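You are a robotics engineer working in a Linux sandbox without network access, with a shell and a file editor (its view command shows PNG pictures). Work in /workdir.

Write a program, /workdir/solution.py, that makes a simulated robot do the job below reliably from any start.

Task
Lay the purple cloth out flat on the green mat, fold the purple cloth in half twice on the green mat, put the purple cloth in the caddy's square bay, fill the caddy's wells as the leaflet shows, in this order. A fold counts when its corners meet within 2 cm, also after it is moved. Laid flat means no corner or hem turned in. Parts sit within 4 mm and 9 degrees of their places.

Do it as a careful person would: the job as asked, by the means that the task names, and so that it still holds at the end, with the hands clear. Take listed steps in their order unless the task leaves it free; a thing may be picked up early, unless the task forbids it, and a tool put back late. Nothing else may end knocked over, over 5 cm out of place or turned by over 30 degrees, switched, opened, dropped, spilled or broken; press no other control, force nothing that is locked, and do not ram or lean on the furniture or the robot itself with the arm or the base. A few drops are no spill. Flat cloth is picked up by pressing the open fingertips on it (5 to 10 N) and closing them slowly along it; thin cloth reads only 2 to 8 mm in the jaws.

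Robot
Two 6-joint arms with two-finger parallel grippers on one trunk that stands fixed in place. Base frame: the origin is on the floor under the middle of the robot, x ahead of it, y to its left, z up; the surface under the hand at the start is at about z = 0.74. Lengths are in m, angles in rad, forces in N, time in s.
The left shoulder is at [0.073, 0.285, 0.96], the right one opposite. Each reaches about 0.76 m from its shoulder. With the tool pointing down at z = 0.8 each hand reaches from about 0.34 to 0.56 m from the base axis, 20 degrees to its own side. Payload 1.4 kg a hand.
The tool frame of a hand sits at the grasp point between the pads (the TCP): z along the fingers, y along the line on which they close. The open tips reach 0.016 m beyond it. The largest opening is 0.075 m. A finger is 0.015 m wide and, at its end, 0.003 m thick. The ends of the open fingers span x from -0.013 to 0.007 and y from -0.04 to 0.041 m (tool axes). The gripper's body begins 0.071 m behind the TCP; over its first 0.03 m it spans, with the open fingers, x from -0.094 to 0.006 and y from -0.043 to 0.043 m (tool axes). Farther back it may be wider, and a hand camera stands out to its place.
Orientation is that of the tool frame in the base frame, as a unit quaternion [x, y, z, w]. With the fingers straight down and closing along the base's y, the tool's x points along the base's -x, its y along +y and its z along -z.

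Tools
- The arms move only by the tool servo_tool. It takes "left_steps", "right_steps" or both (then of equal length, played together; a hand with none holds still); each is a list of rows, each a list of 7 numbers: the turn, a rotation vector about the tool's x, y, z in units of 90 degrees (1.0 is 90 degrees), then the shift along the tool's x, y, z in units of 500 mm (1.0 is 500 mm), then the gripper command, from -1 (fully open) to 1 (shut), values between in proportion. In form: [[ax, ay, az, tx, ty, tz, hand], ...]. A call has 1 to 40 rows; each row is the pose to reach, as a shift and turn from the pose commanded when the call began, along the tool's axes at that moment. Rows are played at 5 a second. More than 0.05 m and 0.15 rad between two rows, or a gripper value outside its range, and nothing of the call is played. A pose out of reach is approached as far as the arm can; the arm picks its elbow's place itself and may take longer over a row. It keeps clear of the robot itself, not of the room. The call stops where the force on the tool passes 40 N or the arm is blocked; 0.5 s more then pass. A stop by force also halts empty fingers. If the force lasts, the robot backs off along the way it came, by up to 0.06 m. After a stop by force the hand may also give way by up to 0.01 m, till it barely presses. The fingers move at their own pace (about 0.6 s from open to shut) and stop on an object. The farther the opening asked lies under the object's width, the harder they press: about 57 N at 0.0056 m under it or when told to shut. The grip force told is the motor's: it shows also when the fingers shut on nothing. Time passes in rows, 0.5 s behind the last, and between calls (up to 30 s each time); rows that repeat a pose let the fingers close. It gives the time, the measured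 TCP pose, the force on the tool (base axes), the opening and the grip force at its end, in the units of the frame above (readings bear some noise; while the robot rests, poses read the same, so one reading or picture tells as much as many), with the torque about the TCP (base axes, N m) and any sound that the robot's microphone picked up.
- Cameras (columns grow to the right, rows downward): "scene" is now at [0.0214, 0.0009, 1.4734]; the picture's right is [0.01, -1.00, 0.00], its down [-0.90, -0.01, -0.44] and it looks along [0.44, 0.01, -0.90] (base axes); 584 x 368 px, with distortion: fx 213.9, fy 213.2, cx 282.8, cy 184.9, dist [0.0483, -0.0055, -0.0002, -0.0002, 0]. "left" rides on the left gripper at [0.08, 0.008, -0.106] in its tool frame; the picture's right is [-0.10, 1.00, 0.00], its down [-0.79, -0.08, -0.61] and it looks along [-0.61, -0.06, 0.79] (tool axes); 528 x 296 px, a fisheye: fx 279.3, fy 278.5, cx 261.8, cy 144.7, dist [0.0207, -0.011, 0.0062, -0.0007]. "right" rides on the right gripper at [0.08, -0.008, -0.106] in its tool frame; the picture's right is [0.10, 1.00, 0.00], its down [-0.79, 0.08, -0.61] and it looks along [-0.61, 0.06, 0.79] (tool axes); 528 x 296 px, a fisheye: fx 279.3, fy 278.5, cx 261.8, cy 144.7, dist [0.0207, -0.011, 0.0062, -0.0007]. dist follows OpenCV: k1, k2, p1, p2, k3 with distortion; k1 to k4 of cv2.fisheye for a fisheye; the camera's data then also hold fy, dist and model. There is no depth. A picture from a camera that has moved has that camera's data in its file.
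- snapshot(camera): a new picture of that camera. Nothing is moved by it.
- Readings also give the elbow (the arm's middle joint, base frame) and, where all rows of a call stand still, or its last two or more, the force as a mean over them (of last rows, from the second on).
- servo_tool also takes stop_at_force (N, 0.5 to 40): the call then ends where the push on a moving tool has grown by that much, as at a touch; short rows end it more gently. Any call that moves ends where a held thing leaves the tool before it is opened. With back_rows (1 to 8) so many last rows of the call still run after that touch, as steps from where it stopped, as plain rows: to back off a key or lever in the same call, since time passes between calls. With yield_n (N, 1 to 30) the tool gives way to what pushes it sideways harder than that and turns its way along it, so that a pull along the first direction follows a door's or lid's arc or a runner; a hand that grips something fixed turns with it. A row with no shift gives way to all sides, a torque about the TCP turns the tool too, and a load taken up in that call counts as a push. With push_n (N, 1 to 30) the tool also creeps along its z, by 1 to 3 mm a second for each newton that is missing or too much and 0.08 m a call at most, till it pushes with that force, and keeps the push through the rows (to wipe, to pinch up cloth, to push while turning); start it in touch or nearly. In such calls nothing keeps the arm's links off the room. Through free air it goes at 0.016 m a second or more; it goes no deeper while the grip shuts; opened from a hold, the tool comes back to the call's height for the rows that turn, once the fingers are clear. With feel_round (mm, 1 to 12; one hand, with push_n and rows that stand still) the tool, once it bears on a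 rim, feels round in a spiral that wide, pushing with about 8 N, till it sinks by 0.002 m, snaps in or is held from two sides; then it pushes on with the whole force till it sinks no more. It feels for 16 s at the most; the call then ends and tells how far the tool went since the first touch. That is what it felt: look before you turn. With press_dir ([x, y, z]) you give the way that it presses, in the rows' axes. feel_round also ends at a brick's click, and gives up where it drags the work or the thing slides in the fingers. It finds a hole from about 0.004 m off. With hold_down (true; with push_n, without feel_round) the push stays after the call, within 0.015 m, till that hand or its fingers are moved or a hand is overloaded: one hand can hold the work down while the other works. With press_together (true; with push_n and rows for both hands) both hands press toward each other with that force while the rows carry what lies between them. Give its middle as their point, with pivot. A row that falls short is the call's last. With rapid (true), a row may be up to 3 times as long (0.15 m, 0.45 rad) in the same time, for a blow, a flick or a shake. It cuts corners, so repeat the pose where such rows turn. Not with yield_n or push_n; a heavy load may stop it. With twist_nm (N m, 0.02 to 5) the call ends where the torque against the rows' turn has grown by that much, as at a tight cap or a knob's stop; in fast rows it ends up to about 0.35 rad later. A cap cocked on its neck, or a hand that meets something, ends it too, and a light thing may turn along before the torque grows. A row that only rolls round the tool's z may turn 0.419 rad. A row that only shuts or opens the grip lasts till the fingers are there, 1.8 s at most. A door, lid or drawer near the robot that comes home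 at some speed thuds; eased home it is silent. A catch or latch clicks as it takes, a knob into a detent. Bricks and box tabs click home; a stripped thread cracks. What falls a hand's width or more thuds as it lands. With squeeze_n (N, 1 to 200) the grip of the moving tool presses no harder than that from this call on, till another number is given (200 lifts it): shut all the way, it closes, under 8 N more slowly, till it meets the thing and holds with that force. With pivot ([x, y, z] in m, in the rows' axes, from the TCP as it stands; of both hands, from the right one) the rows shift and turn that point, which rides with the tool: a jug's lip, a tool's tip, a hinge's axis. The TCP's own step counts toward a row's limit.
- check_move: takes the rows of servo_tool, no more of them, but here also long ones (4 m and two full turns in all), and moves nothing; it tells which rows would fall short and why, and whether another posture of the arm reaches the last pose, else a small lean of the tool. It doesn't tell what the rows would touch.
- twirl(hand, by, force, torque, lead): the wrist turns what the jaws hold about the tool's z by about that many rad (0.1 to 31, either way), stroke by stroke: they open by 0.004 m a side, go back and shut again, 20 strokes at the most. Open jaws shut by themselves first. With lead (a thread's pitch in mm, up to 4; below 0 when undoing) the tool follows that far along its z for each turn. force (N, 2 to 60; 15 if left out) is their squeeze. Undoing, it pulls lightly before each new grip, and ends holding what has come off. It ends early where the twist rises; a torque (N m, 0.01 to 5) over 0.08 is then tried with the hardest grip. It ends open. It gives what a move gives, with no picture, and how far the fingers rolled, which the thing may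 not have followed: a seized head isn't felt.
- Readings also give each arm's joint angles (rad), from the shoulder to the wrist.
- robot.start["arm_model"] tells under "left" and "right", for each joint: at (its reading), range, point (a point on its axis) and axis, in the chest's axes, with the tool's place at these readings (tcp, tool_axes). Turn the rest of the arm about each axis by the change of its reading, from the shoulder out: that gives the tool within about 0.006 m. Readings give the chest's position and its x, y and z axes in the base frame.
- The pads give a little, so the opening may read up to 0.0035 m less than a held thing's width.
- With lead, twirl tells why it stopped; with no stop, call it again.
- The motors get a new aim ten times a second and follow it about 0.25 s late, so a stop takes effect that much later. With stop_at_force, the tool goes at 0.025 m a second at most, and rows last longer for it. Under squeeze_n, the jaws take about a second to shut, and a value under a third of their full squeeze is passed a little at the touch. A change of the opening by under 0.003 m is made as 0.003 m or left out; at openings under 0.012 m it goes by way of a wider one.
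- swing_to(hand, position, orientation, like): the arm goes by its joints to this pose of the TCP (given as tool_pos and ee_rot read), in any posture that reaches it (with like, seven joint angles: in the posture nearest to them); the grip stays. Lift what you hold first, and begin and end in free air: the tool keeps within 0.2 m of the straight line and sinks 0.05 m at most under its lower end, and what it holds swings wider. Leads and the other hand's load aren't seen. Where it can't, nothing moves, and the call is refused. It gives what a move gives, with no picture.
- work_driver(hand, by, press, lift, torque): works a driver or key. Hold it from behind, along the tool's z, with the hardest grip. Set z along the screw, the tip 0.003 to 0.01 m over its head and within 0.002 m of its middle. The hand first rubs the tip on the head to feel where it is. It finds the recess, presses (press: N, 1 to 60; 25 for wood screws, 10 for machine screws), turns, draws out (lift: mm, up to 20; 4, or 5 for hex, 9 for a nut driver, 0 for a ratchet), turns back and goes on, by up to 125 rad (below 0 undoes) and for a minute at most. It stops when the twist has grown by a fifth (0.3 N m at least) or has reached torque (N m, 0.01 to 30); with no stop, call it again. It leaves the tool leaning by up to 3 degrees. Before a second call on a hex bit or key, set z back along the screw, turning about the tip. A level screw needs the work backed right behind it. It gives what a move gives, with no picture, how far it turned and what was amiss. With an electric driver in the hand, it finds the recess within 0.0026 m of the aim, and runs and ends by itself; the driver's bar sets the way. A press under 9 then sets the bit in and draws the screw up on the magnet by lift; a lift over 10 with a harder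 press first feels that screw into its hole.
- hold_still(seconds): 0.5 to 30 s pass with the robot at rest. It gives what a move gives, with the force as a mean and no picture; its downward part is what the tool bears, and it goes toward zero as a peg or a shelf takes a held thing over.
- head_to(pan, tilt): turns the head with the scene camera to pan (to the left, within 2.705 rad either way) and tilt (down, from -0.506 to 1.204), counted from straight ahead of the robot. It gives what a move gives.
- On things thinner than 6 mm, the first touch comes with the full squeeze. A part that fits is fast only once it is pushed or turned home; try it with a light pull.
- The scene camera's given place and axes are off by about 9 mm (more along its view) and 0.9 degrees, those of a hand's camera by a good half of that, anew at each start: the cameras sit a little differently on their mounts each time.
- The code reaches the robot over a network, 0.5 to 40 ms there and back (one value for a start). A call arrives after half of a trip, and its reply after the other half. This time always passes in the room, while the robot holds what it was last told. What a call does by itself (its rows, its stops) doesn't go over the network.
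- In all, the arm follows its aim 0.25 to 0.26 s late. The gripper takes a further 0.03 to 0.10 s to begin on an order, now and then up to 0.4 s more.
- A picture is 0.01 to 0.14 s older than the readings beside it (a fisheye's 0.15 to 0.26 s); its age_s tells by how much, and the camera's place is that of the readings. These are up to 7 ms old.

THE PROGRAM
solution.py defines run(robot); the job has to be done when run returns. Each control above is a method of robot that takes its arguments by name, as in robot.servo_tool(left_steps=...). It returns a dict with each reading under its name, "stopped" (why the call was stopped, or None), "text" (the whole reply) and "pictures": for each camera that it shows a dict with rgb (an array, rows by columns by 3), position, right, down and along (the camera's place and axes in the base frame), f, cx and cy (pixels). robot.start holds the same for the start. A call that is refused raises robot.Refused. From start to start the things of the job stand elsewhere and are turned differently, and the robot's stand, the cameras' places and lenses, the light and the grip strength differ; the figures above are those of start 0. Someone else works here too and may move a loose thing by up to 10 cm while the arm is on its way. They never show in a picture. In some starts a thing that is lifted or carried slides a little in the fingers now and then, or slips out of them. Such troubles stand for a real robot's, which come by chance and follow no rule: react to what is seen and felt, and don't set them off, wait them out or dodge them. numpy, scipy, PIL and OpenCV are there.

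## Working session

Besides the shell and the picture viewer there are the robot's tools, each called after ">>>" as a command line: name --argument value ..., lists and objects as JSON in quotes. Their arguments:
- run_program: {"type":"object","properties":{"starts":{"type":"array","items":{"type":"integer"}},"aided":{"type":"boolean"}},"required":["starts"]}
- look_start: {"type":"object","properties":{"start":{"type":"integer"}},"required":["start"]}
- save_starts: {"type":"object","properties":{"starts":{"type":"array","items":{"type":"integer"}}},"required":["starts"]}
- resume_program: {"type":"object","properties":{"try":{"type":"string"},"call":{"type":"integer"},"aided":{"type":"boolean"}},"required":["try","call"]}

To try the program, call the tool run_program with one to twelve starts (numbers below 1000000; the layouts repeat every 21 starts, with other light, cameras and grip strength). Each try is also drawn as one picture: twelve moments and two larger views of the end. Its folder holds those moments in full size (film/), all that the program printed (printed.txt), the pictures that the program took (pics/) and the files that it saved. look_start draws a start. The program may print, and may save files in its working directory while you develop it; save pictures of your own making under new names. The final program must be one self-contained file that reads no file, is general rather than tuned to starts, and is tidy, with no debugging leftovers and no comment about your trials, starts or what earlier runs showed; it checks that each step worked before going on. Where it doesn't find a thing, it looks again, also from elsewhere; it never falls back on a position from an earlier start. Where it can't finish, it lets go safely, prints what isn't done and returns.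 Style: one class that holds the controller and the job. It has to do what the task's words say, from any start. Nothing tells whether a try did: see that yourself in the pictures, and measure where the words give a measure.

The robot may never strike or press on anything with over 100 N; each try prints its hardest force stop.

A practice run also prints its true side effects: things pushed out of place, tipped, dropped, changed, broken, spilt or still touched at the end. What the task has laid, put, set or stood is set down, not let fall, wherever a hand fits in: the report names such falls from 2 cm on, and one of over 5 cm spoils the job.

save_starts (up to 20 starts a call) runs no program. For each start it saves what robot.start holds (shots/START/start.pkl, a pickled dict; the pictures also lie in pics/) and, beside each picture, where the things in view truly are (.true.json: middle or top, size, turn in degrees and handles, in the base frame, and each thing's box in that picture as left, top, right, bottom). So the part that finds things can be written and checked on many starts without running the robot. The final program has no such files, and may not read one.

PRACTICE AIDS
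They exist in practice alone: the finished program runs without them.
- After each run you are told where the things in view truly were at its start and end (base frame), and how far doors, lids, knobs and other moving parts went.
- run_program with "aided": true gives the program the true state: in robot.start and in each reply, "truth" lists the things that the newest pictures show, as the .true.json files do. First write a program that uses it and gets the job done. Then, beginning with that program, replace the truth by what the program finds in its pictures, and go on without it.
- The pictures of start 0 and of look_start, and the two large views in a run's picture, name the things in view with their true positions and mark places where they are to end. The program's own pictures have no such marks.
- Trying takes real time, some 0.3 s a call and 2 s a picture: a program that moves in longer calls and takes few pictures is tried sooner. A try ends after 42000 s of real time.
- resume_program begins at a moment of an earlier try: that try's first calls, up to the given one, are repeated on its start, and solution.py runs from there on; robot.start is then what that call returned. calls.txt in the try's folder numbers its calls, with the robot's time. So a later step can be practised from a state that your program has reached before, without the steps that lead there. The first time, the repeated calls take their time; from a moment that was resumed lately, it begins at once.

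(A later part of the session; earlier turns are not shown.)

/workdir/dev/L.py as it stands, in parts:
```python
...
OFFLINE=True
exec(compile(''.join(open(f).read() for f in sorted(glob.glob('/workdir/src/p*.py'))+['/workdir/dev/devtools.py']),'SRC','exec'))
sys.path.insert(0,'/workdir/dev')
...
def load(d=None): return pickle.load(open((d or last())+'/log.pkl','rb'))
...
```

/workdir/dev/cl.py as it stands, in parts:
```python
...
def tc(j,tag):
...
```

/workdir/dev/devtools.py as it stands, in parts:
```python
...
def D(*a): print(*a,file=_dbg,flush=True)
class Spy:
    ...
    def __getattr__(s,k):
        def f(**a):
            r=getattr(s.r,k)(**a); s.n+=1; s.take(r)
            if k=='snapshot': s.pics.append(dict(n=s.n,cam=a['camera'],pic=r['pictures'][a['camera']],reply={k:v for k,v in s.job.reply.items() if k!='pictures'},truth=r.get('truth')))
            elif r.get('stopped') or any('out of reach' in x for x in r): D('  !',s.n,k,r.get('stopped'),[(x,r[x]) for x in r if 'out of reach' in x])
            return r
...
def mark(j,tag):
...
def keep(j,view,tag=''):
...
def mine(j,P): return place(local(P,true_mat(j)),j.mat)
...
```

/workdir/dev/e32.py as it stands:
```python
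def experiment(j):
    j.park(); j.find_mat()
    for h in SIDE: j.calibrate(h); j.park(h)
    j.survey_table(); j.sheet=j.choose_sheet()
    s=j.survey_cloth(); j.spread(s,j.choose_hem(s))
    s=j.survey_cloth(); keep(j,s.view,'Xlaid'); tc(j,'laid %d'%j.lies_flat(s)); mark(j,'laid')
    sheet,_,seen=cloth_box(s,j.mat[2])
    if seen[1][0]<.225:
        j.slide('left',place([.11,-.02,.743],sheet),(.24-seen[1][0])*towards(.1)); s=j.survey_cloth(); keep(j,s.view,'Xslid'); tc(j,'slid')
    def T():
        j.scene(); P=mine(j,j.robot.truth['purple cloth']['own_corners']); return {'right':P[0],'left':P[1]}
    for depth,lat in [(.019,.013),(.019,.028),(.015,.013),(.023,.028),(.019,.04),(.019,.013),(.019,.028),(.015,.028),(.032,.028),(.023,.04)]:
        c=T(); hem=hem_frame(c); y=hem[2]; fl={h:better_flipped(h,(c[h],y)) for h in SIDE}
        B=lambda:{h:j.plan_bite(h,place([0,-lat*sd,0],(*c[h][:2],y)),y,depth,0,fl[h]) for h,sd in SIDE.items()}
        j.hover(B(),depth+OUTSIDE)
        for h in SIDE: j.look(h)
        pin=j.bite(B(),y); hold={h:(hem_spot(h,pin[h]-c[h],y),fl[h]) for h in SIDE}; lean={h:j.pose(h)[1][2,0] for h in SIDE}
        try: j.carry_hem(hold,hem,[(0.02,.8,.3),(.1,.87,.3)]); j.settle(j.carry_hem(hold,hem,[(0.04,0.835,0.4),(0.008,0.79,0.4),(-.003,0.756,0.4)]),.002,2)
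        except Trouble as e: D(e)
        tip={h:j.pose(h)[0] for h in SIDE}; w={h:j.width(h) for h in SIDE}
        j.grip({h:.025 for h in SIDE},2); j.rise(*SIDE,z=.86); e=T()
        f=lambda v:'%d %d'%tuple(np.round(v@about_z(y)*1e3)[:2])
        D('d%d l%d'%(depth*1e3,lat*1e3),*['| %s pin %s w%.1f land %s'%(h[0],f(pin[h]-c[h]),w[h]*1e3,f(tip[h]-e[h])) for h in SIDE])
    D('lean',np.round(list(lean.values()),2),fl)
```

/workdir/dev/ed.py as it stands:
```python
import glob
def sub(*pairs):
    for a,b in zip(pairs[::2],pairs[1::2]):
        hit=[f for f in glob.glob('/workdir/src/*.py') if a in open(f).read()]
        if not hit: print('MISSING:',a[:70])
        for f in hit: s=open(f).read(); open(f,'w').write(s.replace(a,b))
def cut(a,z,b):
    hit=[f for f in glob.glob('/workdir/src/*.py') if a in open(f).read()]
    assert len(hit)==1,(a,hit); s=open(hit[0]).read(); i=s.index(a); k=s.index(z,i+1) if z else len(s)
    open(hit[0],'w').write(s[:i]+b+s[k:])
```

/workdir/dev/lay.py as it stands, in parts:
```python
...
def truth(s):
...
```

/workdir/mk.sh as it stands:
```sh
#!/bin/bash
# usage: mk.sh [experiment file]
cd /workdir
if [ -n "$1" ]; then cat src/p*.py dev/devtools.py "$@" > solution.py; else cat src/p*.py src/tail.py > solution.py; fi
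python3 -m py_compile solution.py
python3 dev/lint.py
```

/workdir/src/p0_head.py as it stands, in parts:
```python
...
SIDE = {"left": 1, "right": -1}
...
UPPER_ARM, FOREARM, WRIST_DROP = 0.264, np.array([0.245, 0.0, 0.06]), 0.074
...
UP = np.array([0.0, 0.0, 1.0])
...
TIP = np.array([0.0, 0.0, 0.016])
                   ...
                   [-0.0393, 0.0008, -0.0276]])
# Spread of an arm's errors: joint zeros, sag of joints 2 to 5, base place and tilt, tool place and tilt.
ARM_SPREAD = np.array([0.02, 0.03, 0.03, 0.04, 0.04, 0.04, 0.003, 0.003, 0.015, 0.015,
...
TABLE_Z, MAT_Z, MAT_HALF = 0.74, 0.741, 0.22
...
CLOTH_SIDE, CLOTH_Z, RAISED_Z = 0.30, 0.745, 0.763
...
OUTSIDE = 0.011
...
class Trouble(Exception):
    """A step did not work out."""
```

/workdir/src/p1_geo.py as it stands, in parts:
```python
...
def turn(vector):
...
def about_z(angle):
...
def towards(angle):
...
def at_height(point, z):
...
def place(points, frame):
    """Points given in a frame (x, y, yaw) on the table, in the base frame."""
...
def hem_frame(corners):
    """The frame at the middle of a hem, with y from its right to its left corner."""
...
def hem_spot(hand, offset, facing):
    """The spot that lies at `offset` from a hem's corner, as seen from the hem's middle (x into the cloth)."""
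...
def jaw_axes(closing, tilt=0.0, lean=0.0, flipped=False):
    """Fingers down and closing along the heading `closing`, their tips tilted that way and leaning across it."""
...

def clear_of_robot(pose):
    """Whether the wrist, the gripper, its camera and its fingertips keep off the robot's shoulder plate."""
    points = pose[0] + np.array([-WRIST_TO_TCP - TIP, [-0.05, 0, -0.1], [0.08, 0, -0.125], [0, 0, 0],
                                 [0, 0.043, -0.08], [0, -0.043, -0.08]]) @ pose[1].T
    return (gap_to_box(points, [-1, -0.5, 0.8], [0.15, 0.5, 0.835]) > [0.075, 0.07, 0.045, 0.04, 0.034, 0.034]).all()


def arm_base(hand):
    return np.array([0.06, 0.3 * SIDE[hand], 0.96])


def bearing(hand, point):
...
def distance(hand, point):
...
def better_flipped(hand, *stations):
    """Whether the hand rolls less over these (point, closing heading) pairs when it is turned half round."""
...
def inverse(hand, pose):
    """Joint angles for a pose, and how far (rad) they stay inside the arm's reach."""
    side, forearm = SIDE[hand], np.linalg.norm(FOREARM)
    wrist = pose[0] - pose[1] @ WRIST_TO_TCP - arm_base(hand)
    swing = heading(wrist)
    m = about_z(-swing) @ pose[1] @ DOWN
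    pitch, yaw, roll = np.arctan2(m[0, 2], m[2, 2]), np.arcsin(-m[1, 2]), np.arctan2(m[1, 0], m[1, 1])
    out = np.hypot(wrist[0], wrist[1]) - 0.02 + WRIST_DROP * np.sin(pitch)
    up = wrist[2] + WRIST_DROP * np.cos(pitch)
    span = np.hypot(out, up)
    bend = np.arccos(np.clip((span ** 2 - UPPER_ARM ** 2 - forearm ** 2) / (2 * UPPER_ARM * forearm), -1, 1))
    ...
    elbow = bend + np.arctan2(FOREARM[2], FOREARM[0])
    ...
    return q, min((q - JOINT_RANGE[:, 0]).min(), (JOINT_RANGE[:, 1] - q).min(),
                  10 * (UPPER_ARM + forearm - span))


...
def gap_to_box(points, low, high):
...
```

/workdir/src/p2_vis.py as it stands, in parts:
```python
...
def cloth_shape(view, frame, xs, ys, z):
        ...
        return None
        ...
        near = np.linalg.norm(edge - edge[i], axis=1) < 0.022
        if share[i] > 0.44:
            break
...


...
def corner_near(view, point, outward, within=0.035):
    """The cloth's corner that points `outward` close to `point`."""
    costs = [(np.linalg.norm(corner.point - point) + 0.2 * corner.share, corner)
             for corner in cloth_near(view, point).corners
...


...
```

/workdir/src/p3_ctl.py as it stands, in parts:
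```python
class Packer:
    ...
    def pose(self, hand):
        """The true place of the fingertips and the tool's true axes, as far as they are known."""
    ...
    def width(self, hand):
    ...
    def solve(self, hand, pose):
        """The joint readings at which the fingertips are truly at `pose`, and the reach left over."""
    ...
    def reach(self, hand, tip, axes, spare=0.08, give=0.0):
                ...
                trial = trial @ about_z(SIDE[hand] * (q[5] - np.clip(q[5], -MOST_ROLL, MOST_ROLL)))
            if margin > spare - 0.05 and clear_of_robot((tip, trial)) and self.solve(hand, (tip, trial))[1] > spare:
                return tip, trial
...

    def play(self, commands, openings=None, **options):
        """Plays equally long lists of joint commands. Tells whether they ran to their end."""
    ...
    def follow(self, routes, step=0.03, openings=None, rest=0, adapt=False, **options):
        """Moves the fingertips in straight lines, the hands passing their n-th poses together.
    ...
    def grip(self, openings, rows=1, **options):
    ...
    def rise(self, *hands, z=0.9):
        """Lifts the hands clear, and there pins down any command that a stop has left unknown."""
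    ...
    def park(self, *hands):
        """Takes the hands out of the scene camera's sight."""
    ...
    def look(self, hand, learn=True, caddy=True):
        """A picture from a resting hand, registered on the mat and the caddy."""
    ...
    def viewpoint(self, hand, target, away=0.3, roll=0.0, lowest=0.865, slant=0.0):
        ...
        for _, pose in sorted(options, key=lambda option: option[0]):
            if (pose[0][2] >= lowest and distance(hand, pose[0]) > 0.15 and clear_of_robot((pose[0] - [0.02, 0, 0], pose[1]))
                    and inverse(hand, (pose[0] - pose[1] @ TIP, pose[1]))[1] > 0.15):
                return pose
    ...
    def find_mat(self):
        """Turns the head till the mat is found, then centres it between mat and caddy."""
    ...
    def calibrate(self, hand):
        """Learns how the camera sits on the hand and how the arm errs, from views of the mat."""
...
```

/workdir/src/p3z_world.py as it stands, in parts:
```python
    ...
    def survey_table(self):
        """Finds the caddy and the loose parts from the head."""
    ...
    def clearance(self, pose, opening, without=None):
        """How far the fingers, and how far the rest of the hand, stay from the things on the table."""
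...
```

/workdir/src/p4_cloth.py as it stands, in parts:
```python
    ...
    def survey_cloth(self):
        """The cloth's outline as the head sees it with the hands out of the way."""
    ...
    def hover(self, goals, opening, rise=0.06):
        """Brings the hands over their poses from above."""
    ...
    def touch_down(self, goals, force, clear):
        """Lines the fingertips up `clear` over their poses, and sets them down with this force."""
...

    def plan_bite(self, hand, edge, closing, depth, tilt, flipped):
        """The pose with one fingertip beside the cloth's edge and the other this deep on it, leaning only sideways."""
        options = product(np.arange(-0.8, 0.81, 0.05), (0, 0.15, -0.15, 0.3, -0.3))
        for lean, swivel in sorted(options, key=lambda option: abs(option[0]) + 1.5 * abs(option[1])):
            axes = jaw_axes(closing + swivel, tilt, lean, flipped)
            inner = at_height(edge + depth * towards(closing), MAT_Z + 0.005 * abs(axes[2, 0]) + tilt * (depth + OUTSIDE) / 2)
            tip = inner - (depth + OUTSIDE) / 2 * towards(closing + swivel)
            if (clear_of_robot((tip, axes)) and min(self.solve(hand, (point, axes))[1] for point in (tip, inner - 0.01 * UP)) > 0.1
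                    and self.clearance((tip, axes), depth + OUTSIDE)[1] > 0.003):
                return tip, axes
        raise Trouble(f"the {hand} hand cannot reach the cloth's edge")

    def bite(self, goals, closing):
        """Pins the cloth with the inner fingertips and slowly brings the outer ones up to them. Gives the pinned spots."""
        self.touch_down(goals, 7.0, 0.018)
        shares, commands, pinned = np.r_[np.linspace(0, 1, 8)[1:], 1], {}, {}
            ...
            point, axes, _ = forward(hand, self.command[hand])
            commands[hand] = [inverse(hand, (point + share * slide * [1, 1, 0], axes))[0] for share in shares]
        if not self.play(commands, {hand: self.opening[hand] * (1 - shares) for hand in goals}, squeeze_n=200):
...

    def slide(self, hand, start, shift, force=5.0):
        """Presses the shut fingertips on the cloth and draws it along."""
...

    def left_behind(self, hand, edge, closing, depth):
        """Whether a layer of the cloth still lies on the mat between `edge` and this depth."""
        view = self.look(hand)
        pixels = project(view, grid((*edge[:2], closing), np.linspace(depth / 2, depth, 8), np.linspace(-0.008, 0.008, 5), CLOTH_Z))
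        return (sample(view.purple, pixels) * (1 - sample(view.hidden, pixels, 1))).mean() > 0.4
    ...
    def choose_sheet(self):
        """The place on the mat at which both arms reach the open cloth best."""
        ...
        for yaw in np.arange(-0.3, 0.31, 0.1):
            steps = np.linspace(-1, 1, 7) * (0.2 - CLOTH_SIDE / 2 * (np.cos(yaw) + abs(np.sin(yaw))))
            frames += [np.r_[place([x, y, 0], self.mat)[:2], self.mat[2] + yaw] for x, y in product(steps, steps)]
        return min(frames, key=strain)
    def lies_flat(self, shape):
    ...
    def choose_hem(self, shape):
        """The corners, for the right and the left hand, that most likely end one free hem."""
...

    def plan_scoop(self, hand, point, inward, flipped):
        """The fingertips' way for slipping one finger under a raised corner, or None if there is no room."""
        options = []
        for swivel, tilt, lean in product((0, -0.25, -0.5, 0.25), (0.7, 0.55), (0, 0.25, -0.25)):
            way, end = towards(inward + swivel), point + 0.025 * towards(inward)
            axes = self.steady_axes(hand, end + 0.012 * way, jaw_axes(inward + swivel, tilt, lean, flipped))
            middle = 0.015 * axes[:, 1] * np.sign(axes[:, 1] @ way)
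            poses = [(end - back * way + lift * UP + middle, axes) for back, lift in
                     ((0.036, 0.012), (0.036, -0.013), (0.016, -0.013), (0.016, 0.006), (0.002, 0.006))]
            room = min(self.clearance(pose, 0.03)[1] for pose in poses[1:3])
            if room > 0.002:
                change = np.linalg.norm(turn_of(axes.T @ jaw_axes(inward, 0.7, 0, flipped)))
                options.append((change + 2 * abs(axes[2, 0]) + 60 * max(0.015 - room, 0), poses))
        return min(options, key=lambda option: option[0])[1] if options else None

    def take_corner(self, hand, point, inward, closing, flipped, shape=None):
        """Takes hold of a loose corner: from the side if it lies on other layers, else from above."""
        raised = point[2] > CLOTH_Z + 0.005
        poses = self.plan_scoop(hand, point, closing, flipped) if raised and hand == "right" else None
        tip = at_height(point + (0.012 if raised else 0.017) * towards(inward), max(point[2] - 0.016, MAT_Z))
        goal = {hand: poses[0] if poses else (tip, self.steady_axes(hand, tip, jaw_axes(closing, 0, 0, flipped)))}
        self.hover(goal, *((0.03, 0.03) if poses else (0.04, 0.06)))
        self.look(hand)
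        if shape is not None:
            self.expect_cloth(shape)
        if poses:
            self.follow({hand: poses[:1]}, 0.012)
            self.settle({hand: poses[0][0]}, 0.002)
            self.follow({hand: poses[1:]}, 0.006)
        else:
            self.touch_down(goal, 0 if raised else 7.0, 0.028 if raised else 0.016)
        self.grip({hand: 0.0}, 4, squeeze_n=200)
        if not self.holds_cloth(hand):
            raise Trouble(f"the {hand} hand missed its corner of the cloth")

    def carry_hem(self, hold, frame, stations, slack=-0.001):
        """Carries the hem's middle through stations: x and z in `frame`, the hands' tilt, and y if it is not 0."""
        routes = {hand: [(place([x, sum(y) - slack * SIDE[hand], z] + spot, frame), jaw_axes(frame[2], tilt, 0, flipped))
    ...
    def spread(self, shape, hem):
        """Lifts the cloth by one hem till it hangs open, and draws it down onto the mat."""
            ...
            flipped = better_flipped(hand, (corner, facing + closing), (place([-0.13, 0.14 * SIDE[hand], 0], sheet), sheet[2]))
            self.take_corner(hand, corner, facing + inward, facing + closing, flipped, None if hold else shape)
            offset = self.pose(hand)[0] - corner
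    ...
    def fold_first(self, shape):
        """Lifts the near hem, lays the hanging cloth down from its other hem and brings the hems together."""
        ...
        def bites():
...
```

```bash
cd /workdir/dev; python3 - <<'EOF'
from ed import *
cut("def clear_of_robot","def arm_base",'''def gap_to_robot(pose):
    """How far the hand, with its TCP at this pose, stays from the robot's shoulder plate."""
    return (gap_to_box(pose[0] + HAND_BALLS[:, :3] @ pose[1].T, *SHOULDER_PLATE) - HAND_BALLS[:, 3]).min()


''')
sub("# Spread of an arm's errors",'''# Balls round the wrist, the gripper, its camera and its fingers: place in the tool frame and radius.
HAND_BALLS = np.array([[-0.045, 0, -0.167, 0.055], [-0.042, 0, -0.068, 0.08], [0.082, 0, -0.118, 0.04], [-0.017, 0, -0.003, 0.052]])
SHOULDER_PLATE = ([-1, -0.42, 0.8], [0.146, 0.42, 0.845])
# Spread of an arm's errors''',
"10 * (UPPER_ARM + forearm - span))","10 * (UPPER_ARM + forearm - span), 10 * gap_to_robot(pose))",
"if margin > spare - 0.05 and clear_of_robot((tip, trial)) and","if margin > spare - 0.05 and",
'''            if (pose[0][2] >= lowest and distance(hand, pose[0]) > 0.15 and clear_of_robot((pose[0] - [0.02, 0, 0], pose[1]))
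                    and inverse(hand, (pose[0] - pose[1] @ TIP, pose[1]))[1] > 0.15):''',
'''            if pose[0][2] >= lowest and distance(hand, pose[0]) > 0.15 and inverse(hand, (pose[0] - pose[1] @ TIP, pose[1]))[1] > 0.25:''',
"if share[i] > 0.44:","if share[i] > 0.49:","+ 0.2 * corner.share, corner)","+ 0.3 * corner.share, corner)",
"    def play(self",'''    def choose(self, hand, options, opening, without=None, room=(-1, 0.004)):
        """The cheapest of these options (cost, poses, ...) whose poses the arm reaches with room for fingers and hand."""
        for option in sorted(options, key=lambda option: option[0]):
            if all(inverse(hand, (pose[0] - pose[1] @ TIP, pose[1]))[1] > -0.2 and self.solve(hand, pose)[1] > 0.1
                   and np.greater(self.clearance(pose, opening, without), room).all() for pose in option[1]):
                return option[1:]
        raise Trouble(f"the {hand} hand finds no room at {np.round(options[0][1][0][0], 2).tolist()}")

    def play(self''')
cut("    def plan_bite","    def bite",'''    def plan_bite(self, hand, edge, closing, depth, tilt, flipped):
        """The pose with one fingertip beside the cloth's edge and the other this deep on it, leaning only sideways."""
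        options = []
        for lean, swivel in product(np.arange(-0.8, 0.81, 0.05), (0, 0.15, -0.15, 0.3, -0.3)):
            axes = jaw_axes(closing + swivel, tilt, lean, flipped)
            inner = at_height(edge + depth * towards(closing), MAT_Z + 0.005 * abs(axes[2, 0]) + tilt * (depth + OUTSIDE) / 2)
            options.append((abs(lean) + 1.5 * abs(swivel), [(inner - (depth + OUTSIDE) / 2 * towards(closing + swivel), axes)]))
        return self.choose(hand, options, depth + OUTSIDE)[0][0]

''')
cut("    def plan_scoop","        self.look(hand)\n        if shape is not None",'''    def plan_scoop(self, hand, point, inward, flipped):
        """The fingertips' way for slipping one finger under a raised corner."""
        options = []
        for swivel, tilt, lean, flip in product((0, -0.25, -0.5, 0.25), (0.7, 0.55, 0.85, 1.0), np.arange(-0.6, 0.61, 0.15), (0, 1)):
            way, end = towards(inward + swivel), point + 0.025 * towards(inward)
            axes = jaw_axes(inward + swivel, tilt, lean, flip)
            middle = 0.015 * axes[:, 1] * np.sign(axes[:, 1] @ way)
            poses = [(end - back * way + lift * UP + middle, axes) for back, lift in
                     ((0.036, 0.012), (0.036, -0.013), (0.016, -0.013), (0.016, 0.006), (0.002, 0.006))]
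            room = self.clearance(poses[1], 0.03)[1]
            options.append((np.hypot(swivel, tilt - 0.7) + 2.5 * abs(lean) + 60 * max(0.015 - room, 0) + (flip != flipped), poses, flip))
        return self.choose(hand, options, 0.03, room=(-1, 0.002))

    def plan_nip(self, hand, tip, closing, flipped):
        """The most upright pose in which the hand can come down on `tip`."""
        options = []
        for swivel, lean, aside, flip in product((0, 0.2, -0.2, 0.4, -0.4), np.arange(0, 1.1, 0.05), (0, 0.5, -0.5, 1, -1), (0, 1)):
            axes = turn(lean * towards(bearing(hand, tip) + aside - np.pi / 2)) @ jaw_axes(closing + swivel, 0, 0, flip)
            options.append((abs(swivel) + lean + abs(axes[2, 1]) + 0.3 * (flip != flipped), [(tip, axes), (tip + 0.05 * UP, axes)], flip))
        return self.choose(hand, options, 0.04)

    def take_corner(self, hand, point, inward, closing, flipped, shape=None):
        """Takes hold of a loose corner: from the side if it lies on other layers, else from above.

        Tells whether the hand is turned half round in this grip.
        """
        raised = point[2] > CLOTH_Z + 0.005
        scoop = False
        if raised and hand == "right":
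            with suppress(Trouble):
                (poses, flipped), scoop = self.plan_scoop(hand, point, closing, flipped), True
        if not scoop:
            tip = at_height(point + (0.012 if raised else 0.017) * towards(inward), max(point[2] - 0.016, MAT_Z))
            poses, flipped = self.plan_nip(hand, tip, closing, flipped)
        goal = {hand: poses[0]}
        self.hover(goal, *((0.03, 0.03) if scoop else (0.04, 0.06)))
''')
sub("        if poses:\n            self.follow({hand: poses[:1]}","        if scoop:\n            self.follow({hand: poses[:1]}",
'''missed its corner of the cloth")
''','''missed its corner of the cloth")
        return flipped
''',"            self.take_corner(hand, corner, facing","            flipped = self.take_corner(hand, corner, facing",
"(0.2 - CLOTH_SIDE / 2 * (np.cos(yaw)","(0.2 - CLOTH_SIDE / 2 * (np.cos(yaw)",
"for x, y in product(steps, steps)]","for x, y in product(steps, steps[:5])]")
s=open('e32.py').read()
s=s.replace("[(.019,.013),(.019,.028),(.015,.013),(.023,.028),(.019,.04),(.019,.013),(.019,.028),(.015,.028),(.032,.028),(.023,.04)]","[(.02,.04),(.02,.04),(.02,.013),(.02,.013),(.02,.055),(.02,.005)]")
s=s.replace("; e=T()","; e=T(); keep(j,j.look('right'),'Xr')").replace("        j.grip({h:.025","        keep(j,j.look('right'),'Xh'); j.grip({h:.025")
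s+='''    s=j.survey_cloth(); mark(j,'pre'); j.fold_first(s); j.rise(*SIDE); c=T(); tc(j,'fold1'); mark(j,'fold1')
    for h,sd in SIDE.items():
        y=hem_frame(c)[2]; j.slide(h,place([.025,-.02*sd,.746],(*c[h][:2],y)),-.012*towards(y),3); T(); tc(j,'slid '+h)
'''
open('e32.py','w').write(s)
EOF
cd ..; ./mk.sh dev/cl.py dev/e32.py
```

```text
(no output)
```

>>> run_program --starts '[9,17,8,12]' --aided true

```text
start 9: the program ran to its end; ended at 168 s after 96 calls; force stops 0; side effects: none; picture: runs/048_start9/film.png
truly, at the start (base frame, m): purple cloth middle [0.444, 0.077, 0.749], its own corners [[0.552, 0.077, 0.762], [0.27, 0.02, 0.766], [0.322, 0.042, 0.748], [0.568, 0.195, 0.743]], 43% lying open; green mat top [0.335, 0.351, 0.741], turned -58.0 degrees; caddy's square bay top [0.612, -0.041, 0.745], turned -58.0 degrees; wax tin middle [0.456, -0.142, 0.76], turned 160.0 degrees; chrome paste tin middle [0.543, -0.28, 0.76], turned -63.0 degrees; alloy polish bottle middle [0.486, -0.214, 0.782], turned 154.0 degrees; touch-up paint bottle middle [0.546, -0.206, 0.77], turned -146.0 degrees; visor spray bottle middle [0.487, -0.337, 0.785], turned -43.0 degrees; saddle soap bottle middle [0.374, -0.101, 0.78], turned -163.0 degrees; spoke brush middle [0.415, -0.217, 0.777], turned 168.0 degrees
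truly, at the end (base frame, m): purple cloth middle [0.378, 0.352, 0.744], its own corners [[0.281, 0.159, 0.745], [0.183, 0.432, 0.749], [0.456, 0.537, 0.744], [0.566, 0.256, 0.744]], 98% lying open; green mat top [0.335, 0.351, 0.741], turned -58.0 degrees; visor spray bottle middle [0.487, -0.337, 0.785], turned -43.0 degrees; orange t-shirt middle [0.009, 0.606, 0.778], its own corners (two of the hem, then the upper outer ends) [[-0.053, 0.567, 0.741], [0.0, 0.616, 0.741], [0.105, 0.553, 0.741], [-0.077, 0.651, 0.741]], the middle of its top edge [0.082, 0.638, 0.747], 19% lying open; folded yellow t-shirt middle [0.201, 0.736, 0.771], turned -57.0 degrees; folded blue t-shirt middle [0.215, 0.735, 0.75], turned -60.0 degrees

start 17: the program ran to its end; ended at 191 s after 130 calls; force stops 0; side effects: none; picture: runs/048_start17/film.png
truly, at the start (base frame, m): purple cloth middle [0.489, 0.094, 0.749], its own corners [[0.573, 0.027, 0.762], [0.317, 0.157, 0.766], [0.371, 0.142, 0.748], [0.659, 0.109, 0.743]], 43% lying open; green mat top [0.574, 0.376, 0.741], turned -97.0 degrees; caddy's square bay top [0.547, -0.103, 0.745], turned -97.0 degrees; wax tin middle [0.394, -0.046, 0.76], turned 115.0 degrees; chrome paste tin middle [0.305, -0.215, 0.76], turned 105.0 degrees; alloy polish bottle middle [0.362, -0.145, 0.782], turned 16.0 degrees; touch-up paint bottle middle [0.297, -0.124, 0.77], turned 53.0 degrees; visor spray bottle middle [0.376, -0.301, 0.785], turned -156.0 degrees; saddle soap bottle middle [0.306, -0.041, 0.78], turned -69.0 degrees; spoke brush middle [0.387, -0.24, 0.777], turned -69.0 degrees
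truly, at the end (base frame, m): purple cloth middle [0.544, 0.321, 0.748], its own corners [[0.499, 0.15, 0.767], [0.387, 0.413, 0.747], [0.675, 0.468, 0.744], [0.651, 0.169, 0.744]], 80% lying open; green mat top [0.574, 0.376, 0.741], turned -97.0 degrees; orange t-shirt middle [0.477, 0.778, 0.778], its own corners (two of the hem, then the upper outer ends) [[0.404, 0.787, 0.741], [0.476, 0.792, 0.741], [0.519, 0.678, 0.741], [0.437, 0.867, 0.741]], the middle of its top edge [0.554, 0.759, 0.747], 19% lying open; folded yellow t-shirt middle [0.708, 0.761, 0.771], turned -96.0 degrees; folded blue t-shirt middle [0.718, 0.752, 0.75], turned -98.0 degrees

start 8: the program ran to its end; ended at 372 s after 292 calls; force stops 0; side effects: none; picture: runs/048_start8/film.png
truly, at the start (base frame, m): purple cloth middle [0.429, 0.107, 0.749], its own corners [[0.517, 0.046, 0.762], [0.253, 0.159, 0.766], [0.308, 0.148, 0.748], [0.598, 0.133, 0.743]], 43% lying open; green mat top [0.495, 0.394, 0.741], turned -93.0 degrees; caddy's square bay top [0.5, -0.085, 0.745], turned -93.0 degrees; wax tin middle [0.306, -0.125, 0.76], turned 164.0 degrees; chrome paste tin middle [0.352, -0.001, 0.76], turned 111.0 degrees; alloy polish bottle middle [0.244, -0.031, 0.782], turned 36.0 degrees; touch-up paint bottle middle [0.243, -0.194, 0.77], turned -21.0 degrees; visor spray bottle middle [0.348, -0.193, 0.785], turned 21.0 degrees; saddle soap bottle middle [0.261, -0.256, 0.78], turned -136.0 degrees; spoke brush middle [0.338, -0.313, 0.777], turned -81.0 degrees; caddy middle [0.496, -0.146, 0.755], turned -93.0 degrees
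truly, at the end (base frame, m): purple cloth middle [0.4, 0.338, 0.75], its own corners [[0.342, 0.197, 0.746], [0.33, 0.497, 0.752], [0.33, 0.471, 0.745], [0.361, 0.174, 0.746]], 49% lying open; green mat top [0.495, 0.394, 0.741], turned -93.0 degrees; orange t-shirt middle [0.373, 0.789, 0.778], its own corners (two of the hem, then the upper outer ends) [[0.299, 0.793, 0.741], [0.371, 0.803, 0.741], [0.421, 0.692, 0.741], [0.327, 0.875, 0.741]], the middle of its top edge [0.451, 0.775, 0.747], 19% lying open; folded yellow t-shirt middle [0.605, 0.787, 0.771], turned -92.0 degrees; folded blue t-shirt middle [0.615, 0.779, 0.75], turned -94.0 degrees

start 12: the program ran to its end; ended at 337 s after 291 calls; force stops 0; side effects: none; picture: runs/048_start12/film.png
truly, at the start (base frame, m): purple cloth middle [0.425, -0.22, 0.749], its own corners [[0.515, -0.279, 0.762], [0.247, -0.174, 0.766], [0.303, -0.184, 0.748], [0.593, -0.188, 0.743]], 43% lying open; green mat top [0.481, 0.069, 0.741], turned -91.0 degrees; caddy's square bay top [0.502, -0.41, 0.745], turned -91.0 degrees; wax tin middle [0.354, -0.432, 0.76], turned -89.0 degrees; chrome paste tin middle [0.328, -0.62, 0.76], turned 100.0 degrees; alloy polish bottle middle [0.352, -0.337, 0.782], turned -26.0 degrees; touch-up paint bottle middle [0.353, -0.501, 0.77], turned -58.0 degrees; visor spray bottle middle [0.258, -0.597, 0.785], turned 107.0 degrees; saddle soap bottle middle [0.259, -0.447, 0.78], turned 88.0 degrees; spoke brush middle [0.245, -0.385, 0.777], turned -16.0 degrees; caddy middle [0.501, -0.471, 0.755], turned -91.0 degrees
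truly, at the end (base frame, m): purple cloth middle [0.422, 0.076, 0.748], its own corners [[0.386, -0.074, 0.75], [0.345, 0.223, 0.756], [0.343, 0.215, 0.745], [0.376, -0.082, 0.745]], 52% lying open; green mat top [0.481, 0.069, 0.741], turned -91.0 degrees; caddy's square bay top [0.502, -0.41, 0.745], turned -91.0 degrees; wax tin middle [0.354, -0.432, 0.76], turned -89.0 degrees; chrome paste tin middle [0.328, -0.62, 0.76], turned 100.0 degrees; alloy polish bottle middle [0.352, -0.337, 0.782], turned -26.0 degrees; touch-up paint bottle middle [0.353, -0.501, 0.77], turned -58.0 degrees; saddle soap bottle middle [0.259, -0.447, 0.78], turned 88.0 degrees; spoke brush middle [0.245, -0.385, 0.777], turned -16.0 degrees; orange t-shirt middle [0.345, 0.459, 0.778], its own corners (two of the hem, then the upper outer ends) [[0.272, 0.461, 0.741], [0.343, 0.473, 0.741], [0.397, 0.364, 0.741], [0.297, 0.544, 0.741]], the middle of its top edge [0.424, 0.448, 0.747], 19% lying open; folded yellow t-shirt middle [0.577, 0.465, 0.771], turned -90.0 degrees; folded blue t-shirt middle [0.588, 0.457, 0.75], turned -92.0 degrees
```

```bash
cd /workdir; for d in runs/048*; do echo $d; cat $d/dbg.txt | tr -d , | cut -c1-220; done
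```

```text
runs/048_start12
laid 1 [[-154 -127 744] [-155 164 747] [142 172 744] [146 -129 744]] open 0.99 top 0.749
MARK laid 75 t 128
  ! 77 servo_tool None [('left hand out of reach approached as far as the arm can' 'row 24 (row 24: the arm would meet the other arm; short by 0.017 m and 0.087 rad)') ('right hand out of reach approached as far as the a
  ! 78 servo_tool None [('left hand out of reach approached as far as the arm can' 'row 1 (row 1: the arm would meet the other arm; short by 0.03 m and 0.035 rad)')]
  ! 83 servo_tool None [('left hand out of reach approached as far as the arm can' 'row 1 (row 1: the arm would meet the other arm; short by 0.011 m and 0.017 rad)')]
  ! 84 servo_tool None [('left hand out of reach approached as far as the arm can' 'row 1 (row 1: the arm would meet the other arm; short by 0.038 m and 0.0 rad)')]
  ! 85 servo_tool None [('left hand out of reach approached as far as the arm can' 'row 3 (row 3: the arm would meet the other arm; short by 0.004 m and 0.0 rad)')]
  ! 95 servo_tool None [('right hand out of reach approached as far as the arm can' 'row 1 (row 1: the arm would meet the other arm; short by 0.022 m and 0.087 rad)')]
the cloth slipped out of the fingers
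  ! 99 servo_tool None [('right hand out of reach approached as far as the arm can' 'row 1 (row 1: the arm would meet the other arm; short by 0.03 m and 0.017 rad)')]
d20 l40 | l pin 17 -27 w0.0 land 17 -24 | r pin 18 31 w1.8 land 14 30
  ! 106 servo_tool None [('right hand out of reach approached as far as the arm can' 'row 1 (row 1: the arm would meet the other arm; short by 0.01 m and 0.0 rad)')]
  ! 108 servo_tool None [('left hand out of reach approached as far as the arm can' 'row 1 (row 1: the arm would meet the other arm; short by 0.008 m and 0.0 rad)') ('right hand out of reach approached as far as the arm 
  ! 109 servo_tool stopped in row 1 (left hand): the arm was blocked (arm near the other arm); the commanded pose is now the measured one [('left hand out of reach approached as far as the arm can' 'row 1 (row 1: the arm
  ! 114 servo_tool None [('left hand out of reach approached as far as the arm can' 'row 1 (row 1: the arm would meet the other arm; short by 0.009 m and 0.017 rad)')]
  ! 115 servo_tool None [('left hand out of reach approached as far as the arm can' 'row 1 (row 1: the arm would meet the other arm; short by 0.041 m and 0.0 rad)') ('right hand out of reach approached as far as the arm 
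  ! 116 servo_tool None [('left hand out of reach approached as far as the arm can' 'row 1 (row 1: the arm would meet the other arm; short by 0.018 m and 0.035 rad)') ('right hand out of reach approached as far as the ar
  ! 123 servo_tool None [('left hand out of reach approached as far as the arm can' 'row 1 (row 1: the arm would meet the other arm; short by 0.005 m and 0.0 rad)')]
  ! 124 servo_tool stopped in row 7 (right hand): the held thing left the tool; the commanded pose is now the measured one [('right hand out of reach approached as far as the arm can' 'row 6 (row 6: the arm would meet th
the cloth slipped out of the fingers
d20 l40 | l pin 35 -31 w0.0 land 135 -26 | r pin 21 33 w0.0 land 114 29
d20 l13 | l pin 18 -12 w2.3 land 18 -5 | r pin 20 12 w4.4 land -12 7
d20 l13 | l pin 19 -12 w2.8 land 16 -9 | r pin 22 13 w4.8 land 29 12
  ! 186 servo_tool None [('left hand out of reach approached as far as the arm can' 'row 2 (row 2: the arm would meet the other arm; short by 0.007 m and 0.052 rad)') ('right hand out of reach approached as far as the ar
  ! 187 servo_tool stopped in row 1 (left hand): the arm was blocked (arm near the other arm); the commanded pose is now the measured one [('left hand out of reach approached as far as the arm can' 'row 1 (row 1: the arm
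  ! 192 servo_tool None [('left hand out of reach approached as far as the arm can' 'row 1 (row 1: the arm would meet the other arm; short by 0.015 m and 0.035 rad)') ('right hand out of reach approached as far as the ar
  ! 193 servo_tool stopped in row 1 (left hand): the arm was blocked (arm near the other arm); the commanded pose is now the measured one [('left hand out of reach approached as far as the arm can' 'row 1 (row 1: the arm
  ! 194 servo_tool None [('left hand out of reach approached as far as the arm can' 'row 1 (row 1: the arm would meet the other arm; short by 0.015 m and 0.035 rad)') ('right hand out of reach approached as far as the ar
the cloth slipped out of the fingers
d20 l55 | l pin 37 -20 w0.0 land 137 -18 | r pin 45 33 w0.0 land 144 31
d20 l5 | l pin 19 -4 w2.3 land 18 -3 | r pin 20 5 w4.4 land 35 0
lean [0.03 0.02] {'left': np.False_ 'right': np.True_}
MARK pre 240 t 276
fold1 [[-88 -144 750] [-139 151 754] [-141 143 745] [-102 -153 745]] open 0.52 top 0.776
MARK fold1 266 t 312
slid left [[-88 -144 750] [-139 151 756] [-141 143 745] [-102 -153 745]] open 0.52 top 0.776
slid right [[-92 -145 750] [-139 151 756] [-141 143 745] [-102 -153 745]] open 0.52 top 0.769
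MARK end 286 t 334
runs/048_start17
  ! 54 servo_tool stopped in row 3 (left hand): the held thing left the tool; the commanded pose is now the measured one []
laid 1 [[-191 -202 744] [-207 88 747] [89 103 744] [109 -196 744]] open 1.0 top 0.748
MARK laid 79 t 141
  ! 94 servo_tool stopped in row 12 (right hand): the held thing left the tool; the commanded pose is now the measured one []
the cloth slipped out of the fingers
d20 l40 | l pin 18 -40 w1.8 land 52 -55 | r pin 19 42 w0.0 land 108 13
the cloth slipped out of the fingers
d20 l40 | l pin 20 -39 w0.0 land 143 63 | r pin 18 39 w3.0 land -37 62
EXC Trouble('the right hand finds no room at [0.5 0.17 0.74]') ['experiment:1474' '<lambda>:1473' 'plan_bite:1102' 'choose:728']
MARK end 126 t 189
runs/048_start8
laid 1 [[-181 -189 744] [-193 97 744] [106 124 744] [119 -177 744]] open 1.0 top 0.755
MARK laid 73 t 130
  ! 89 servo_tool stopped in row 6 (right hand): the held thing left the tool; the commanded pose is now the measured one []
the cloth slipped out of the fingers
d20 l40 | l pin 19 -40 w0.0 land 34 -38 | r pin 19 40 w0.0 land 36 32
d20 l40 | l pin 20 -39 w2.2 land 12 -38 | r pin 20 43 w2.2 land 17 40
d20 l13 | l pin 20 -12 w2.9 land 16 -8 | r pin 17 12 w2.0 land 12 10
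d20 l13 | l pin 21 -12 w2.2 land 14 -10 | r pin 15 9 w2.5 land 14 12
  ! 198 servo_tool stopped in row 7 (right hand): the held thing left the tool; the commanded pose is now the measured one []
the cloth slipped out of the fingers
d20 l55 | l pin 19 -55 w2.8 land 39 -52 | r pin 17 57 w0.6 land 44 45
d20 l5 | l pin 20 -5 w2.5 land 12 -3 | r pin 16 4 w2.9 land 10 4
lean [ 0.01 -0.39] {'left': np.True_ 'right': np.True_}
MARK pre 236 t 296
fold1 [[-137 -201 759] [-169 95 751] [-169 69 745] [-121 -227 746]] open 0.48 top 0.773
MARK fold1 268 t 346
slid left [[-137 -201 759] [-170 94 752] [-169 68 745] [-121 -227 746]] open 0.48 top 0.774
slid right [[-143 -205 746] [-170 94 752] [-169 68 745] [-122 -227 746]] open 0.49 top 0.774
MARK end 288 t 369
runs/048_start9
laid 1 [[-146 -136 746] [-88 149 749] [201 95 744] [147 -202 744]] open 0.98 top 0.752
MARK laid 77 t 147
slid [[-147 -135 745] [-87 149 749] [201 95 744] [147 -202 744]] open 0.98 top 0.752
EXC Trouble('the left hand finds no room at [0.21 0.39 0.74]') ['experiment:1474' '<lambda>:1473' 'plan_bite:1102' 'choose:728']
MARK end 92 t 166
```

```bash
cd /workdir/dev; python3 - <<'EOF'
from ed import *
cut("    def slide(","    def left_behind","")
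sub("    def bite(self, goals, closing):","    def bite(self, goals, closing, follow=1.0, force=7.0):","self.touch_down(goals, 7.0, 0.018)","self.touch_down(goals, force, 0.018)","point + share * slide * [1, 1, 0]","point + follow * share * slide * [1, 1, 0]")
s=open('devtools.py').read()
s=s.replace("D('  !',s.n,k,r.get('stopped'),[(x,r[x]) for x in r if 'out of reach' in x])","D('!%d'%s.n,(r.get('stopped') or '').split(';')[0][15:],*[x[0]+':'+r[x].split(': ')[-1].replace('the arm would ','')[:42] for x in r if 'out of reach' in x])")
open('devtools.py','w').write(s)
EOF
cat > e32.py <<'EOF'
def experiment(j):
    j.park(); j.find_mat()
    for h in SIDE: j.calibrate(h); j.park(h)
    j.survey_table(); j.sheet=j.choose_sheet()
    s=j.survey_cloth(); j.spread(s,j.choose_hem(s))
    s=j.survey_cloth(); keep(j,s.view,'Xlaid'); tc(j,'laid %d'%j.lies_flat(s)); mark(j,'laid')
    def T():
        P=mine(j,j.robot.truth['purple cloth']['own_corners']); return {'right':P[0],'left':P[1]}
    V=[(.016,1,0,7),(.02,0,0,7),(.016,0,0,7),(.02,1,.2,7),(.013,1,0,7),(.018,1,0,2.5),(.018,.5,0,11)]; out=[]
    for k in np.r_[np.random.default_rng().permutation(7),np.random.default_rng().permutation(7)]:
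        depth,fo,tilt,force=V[k]; lat=.012
        c=T(); hem=hem_frame(c); y=hem[2]; fl={h:better_flipped(h,(c[h],y)) for h in SIDE}
        if not out: home=hem
        B=lambda:{h:j.plan_bite(h,place([0,-lat*sd,0],(*c[h][:2],y)),y,depth,tilt,fl[h]) for h,sd in SIDE.items()}
        if not out: j.hover(B(),depth+OUTSIDE); [j.look(h) for h in SIDE]
        j.follow({h:[(p[0]+.04*UP,p[1])] for h,p in B().items()},openings={h:depth+OUTSIDE for h in SIDE})
        pin=j.bite(B(),y,fo,force); hold={h:(hem_spot(h,pin[h]-c[h],y),fl[h]) for h in SIDE}; lean={h:j.pose(h)[1][2,0] for h in SIDE}; w0={h:j.width(h) for h in SIDE}
        with suppress(Trouble): j.carry_hem(hold,home,[(0.01,.8,.3)])
        w1={h:j.width(h) for h in SIDE}
        with suppress(Trouble): j.carry_hem(hold,home,[(-.008,0.756,0.4)])
        tip={h:j.pose(h)[0] for h in SIDE}; w={h:j.width(h) for h in SIDE}
        j.grip({h:.025 for h in SIDE},2); j.rise(*SIDE,z=.81); keep(j,j.look('right'),'Xr'); e=T()
        out+=[(k,h,(pin[h]-c[h])@about_z(y),w0[h],w1[h],w[h],(tip[h]-e[h])@about_z(y),lean[h],e[h][2]) for h in SIDE]; pickle.dump(out,open('bites.pkl','wb'))
EOF
cat > t12.py <<'EOF'
from L import *
R=[(d[-2:],r) for d in sorted(glob.glob('/workdir/runs/'+sys.argv[1]+'*')) if os.path.exists(d+'/bites.pkl') for r in pickle.load(open(d+'/bites.pkl','rb'))]
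for k in sorted({r[0] for _,r in R}):
  for h in SIDE: print(k,h[0],' '.join('%.1f:%d'%(r[5]*1e3,round((r[6][0]-r[2][0])*1e3)) if r[5]>.0007 else 'x' for d,r in R if r[0]==k and r[1]==h))
EOF
cd ..; ./mk.sh dev/cl.py dev/e32.py
```

```text
(no output)
```

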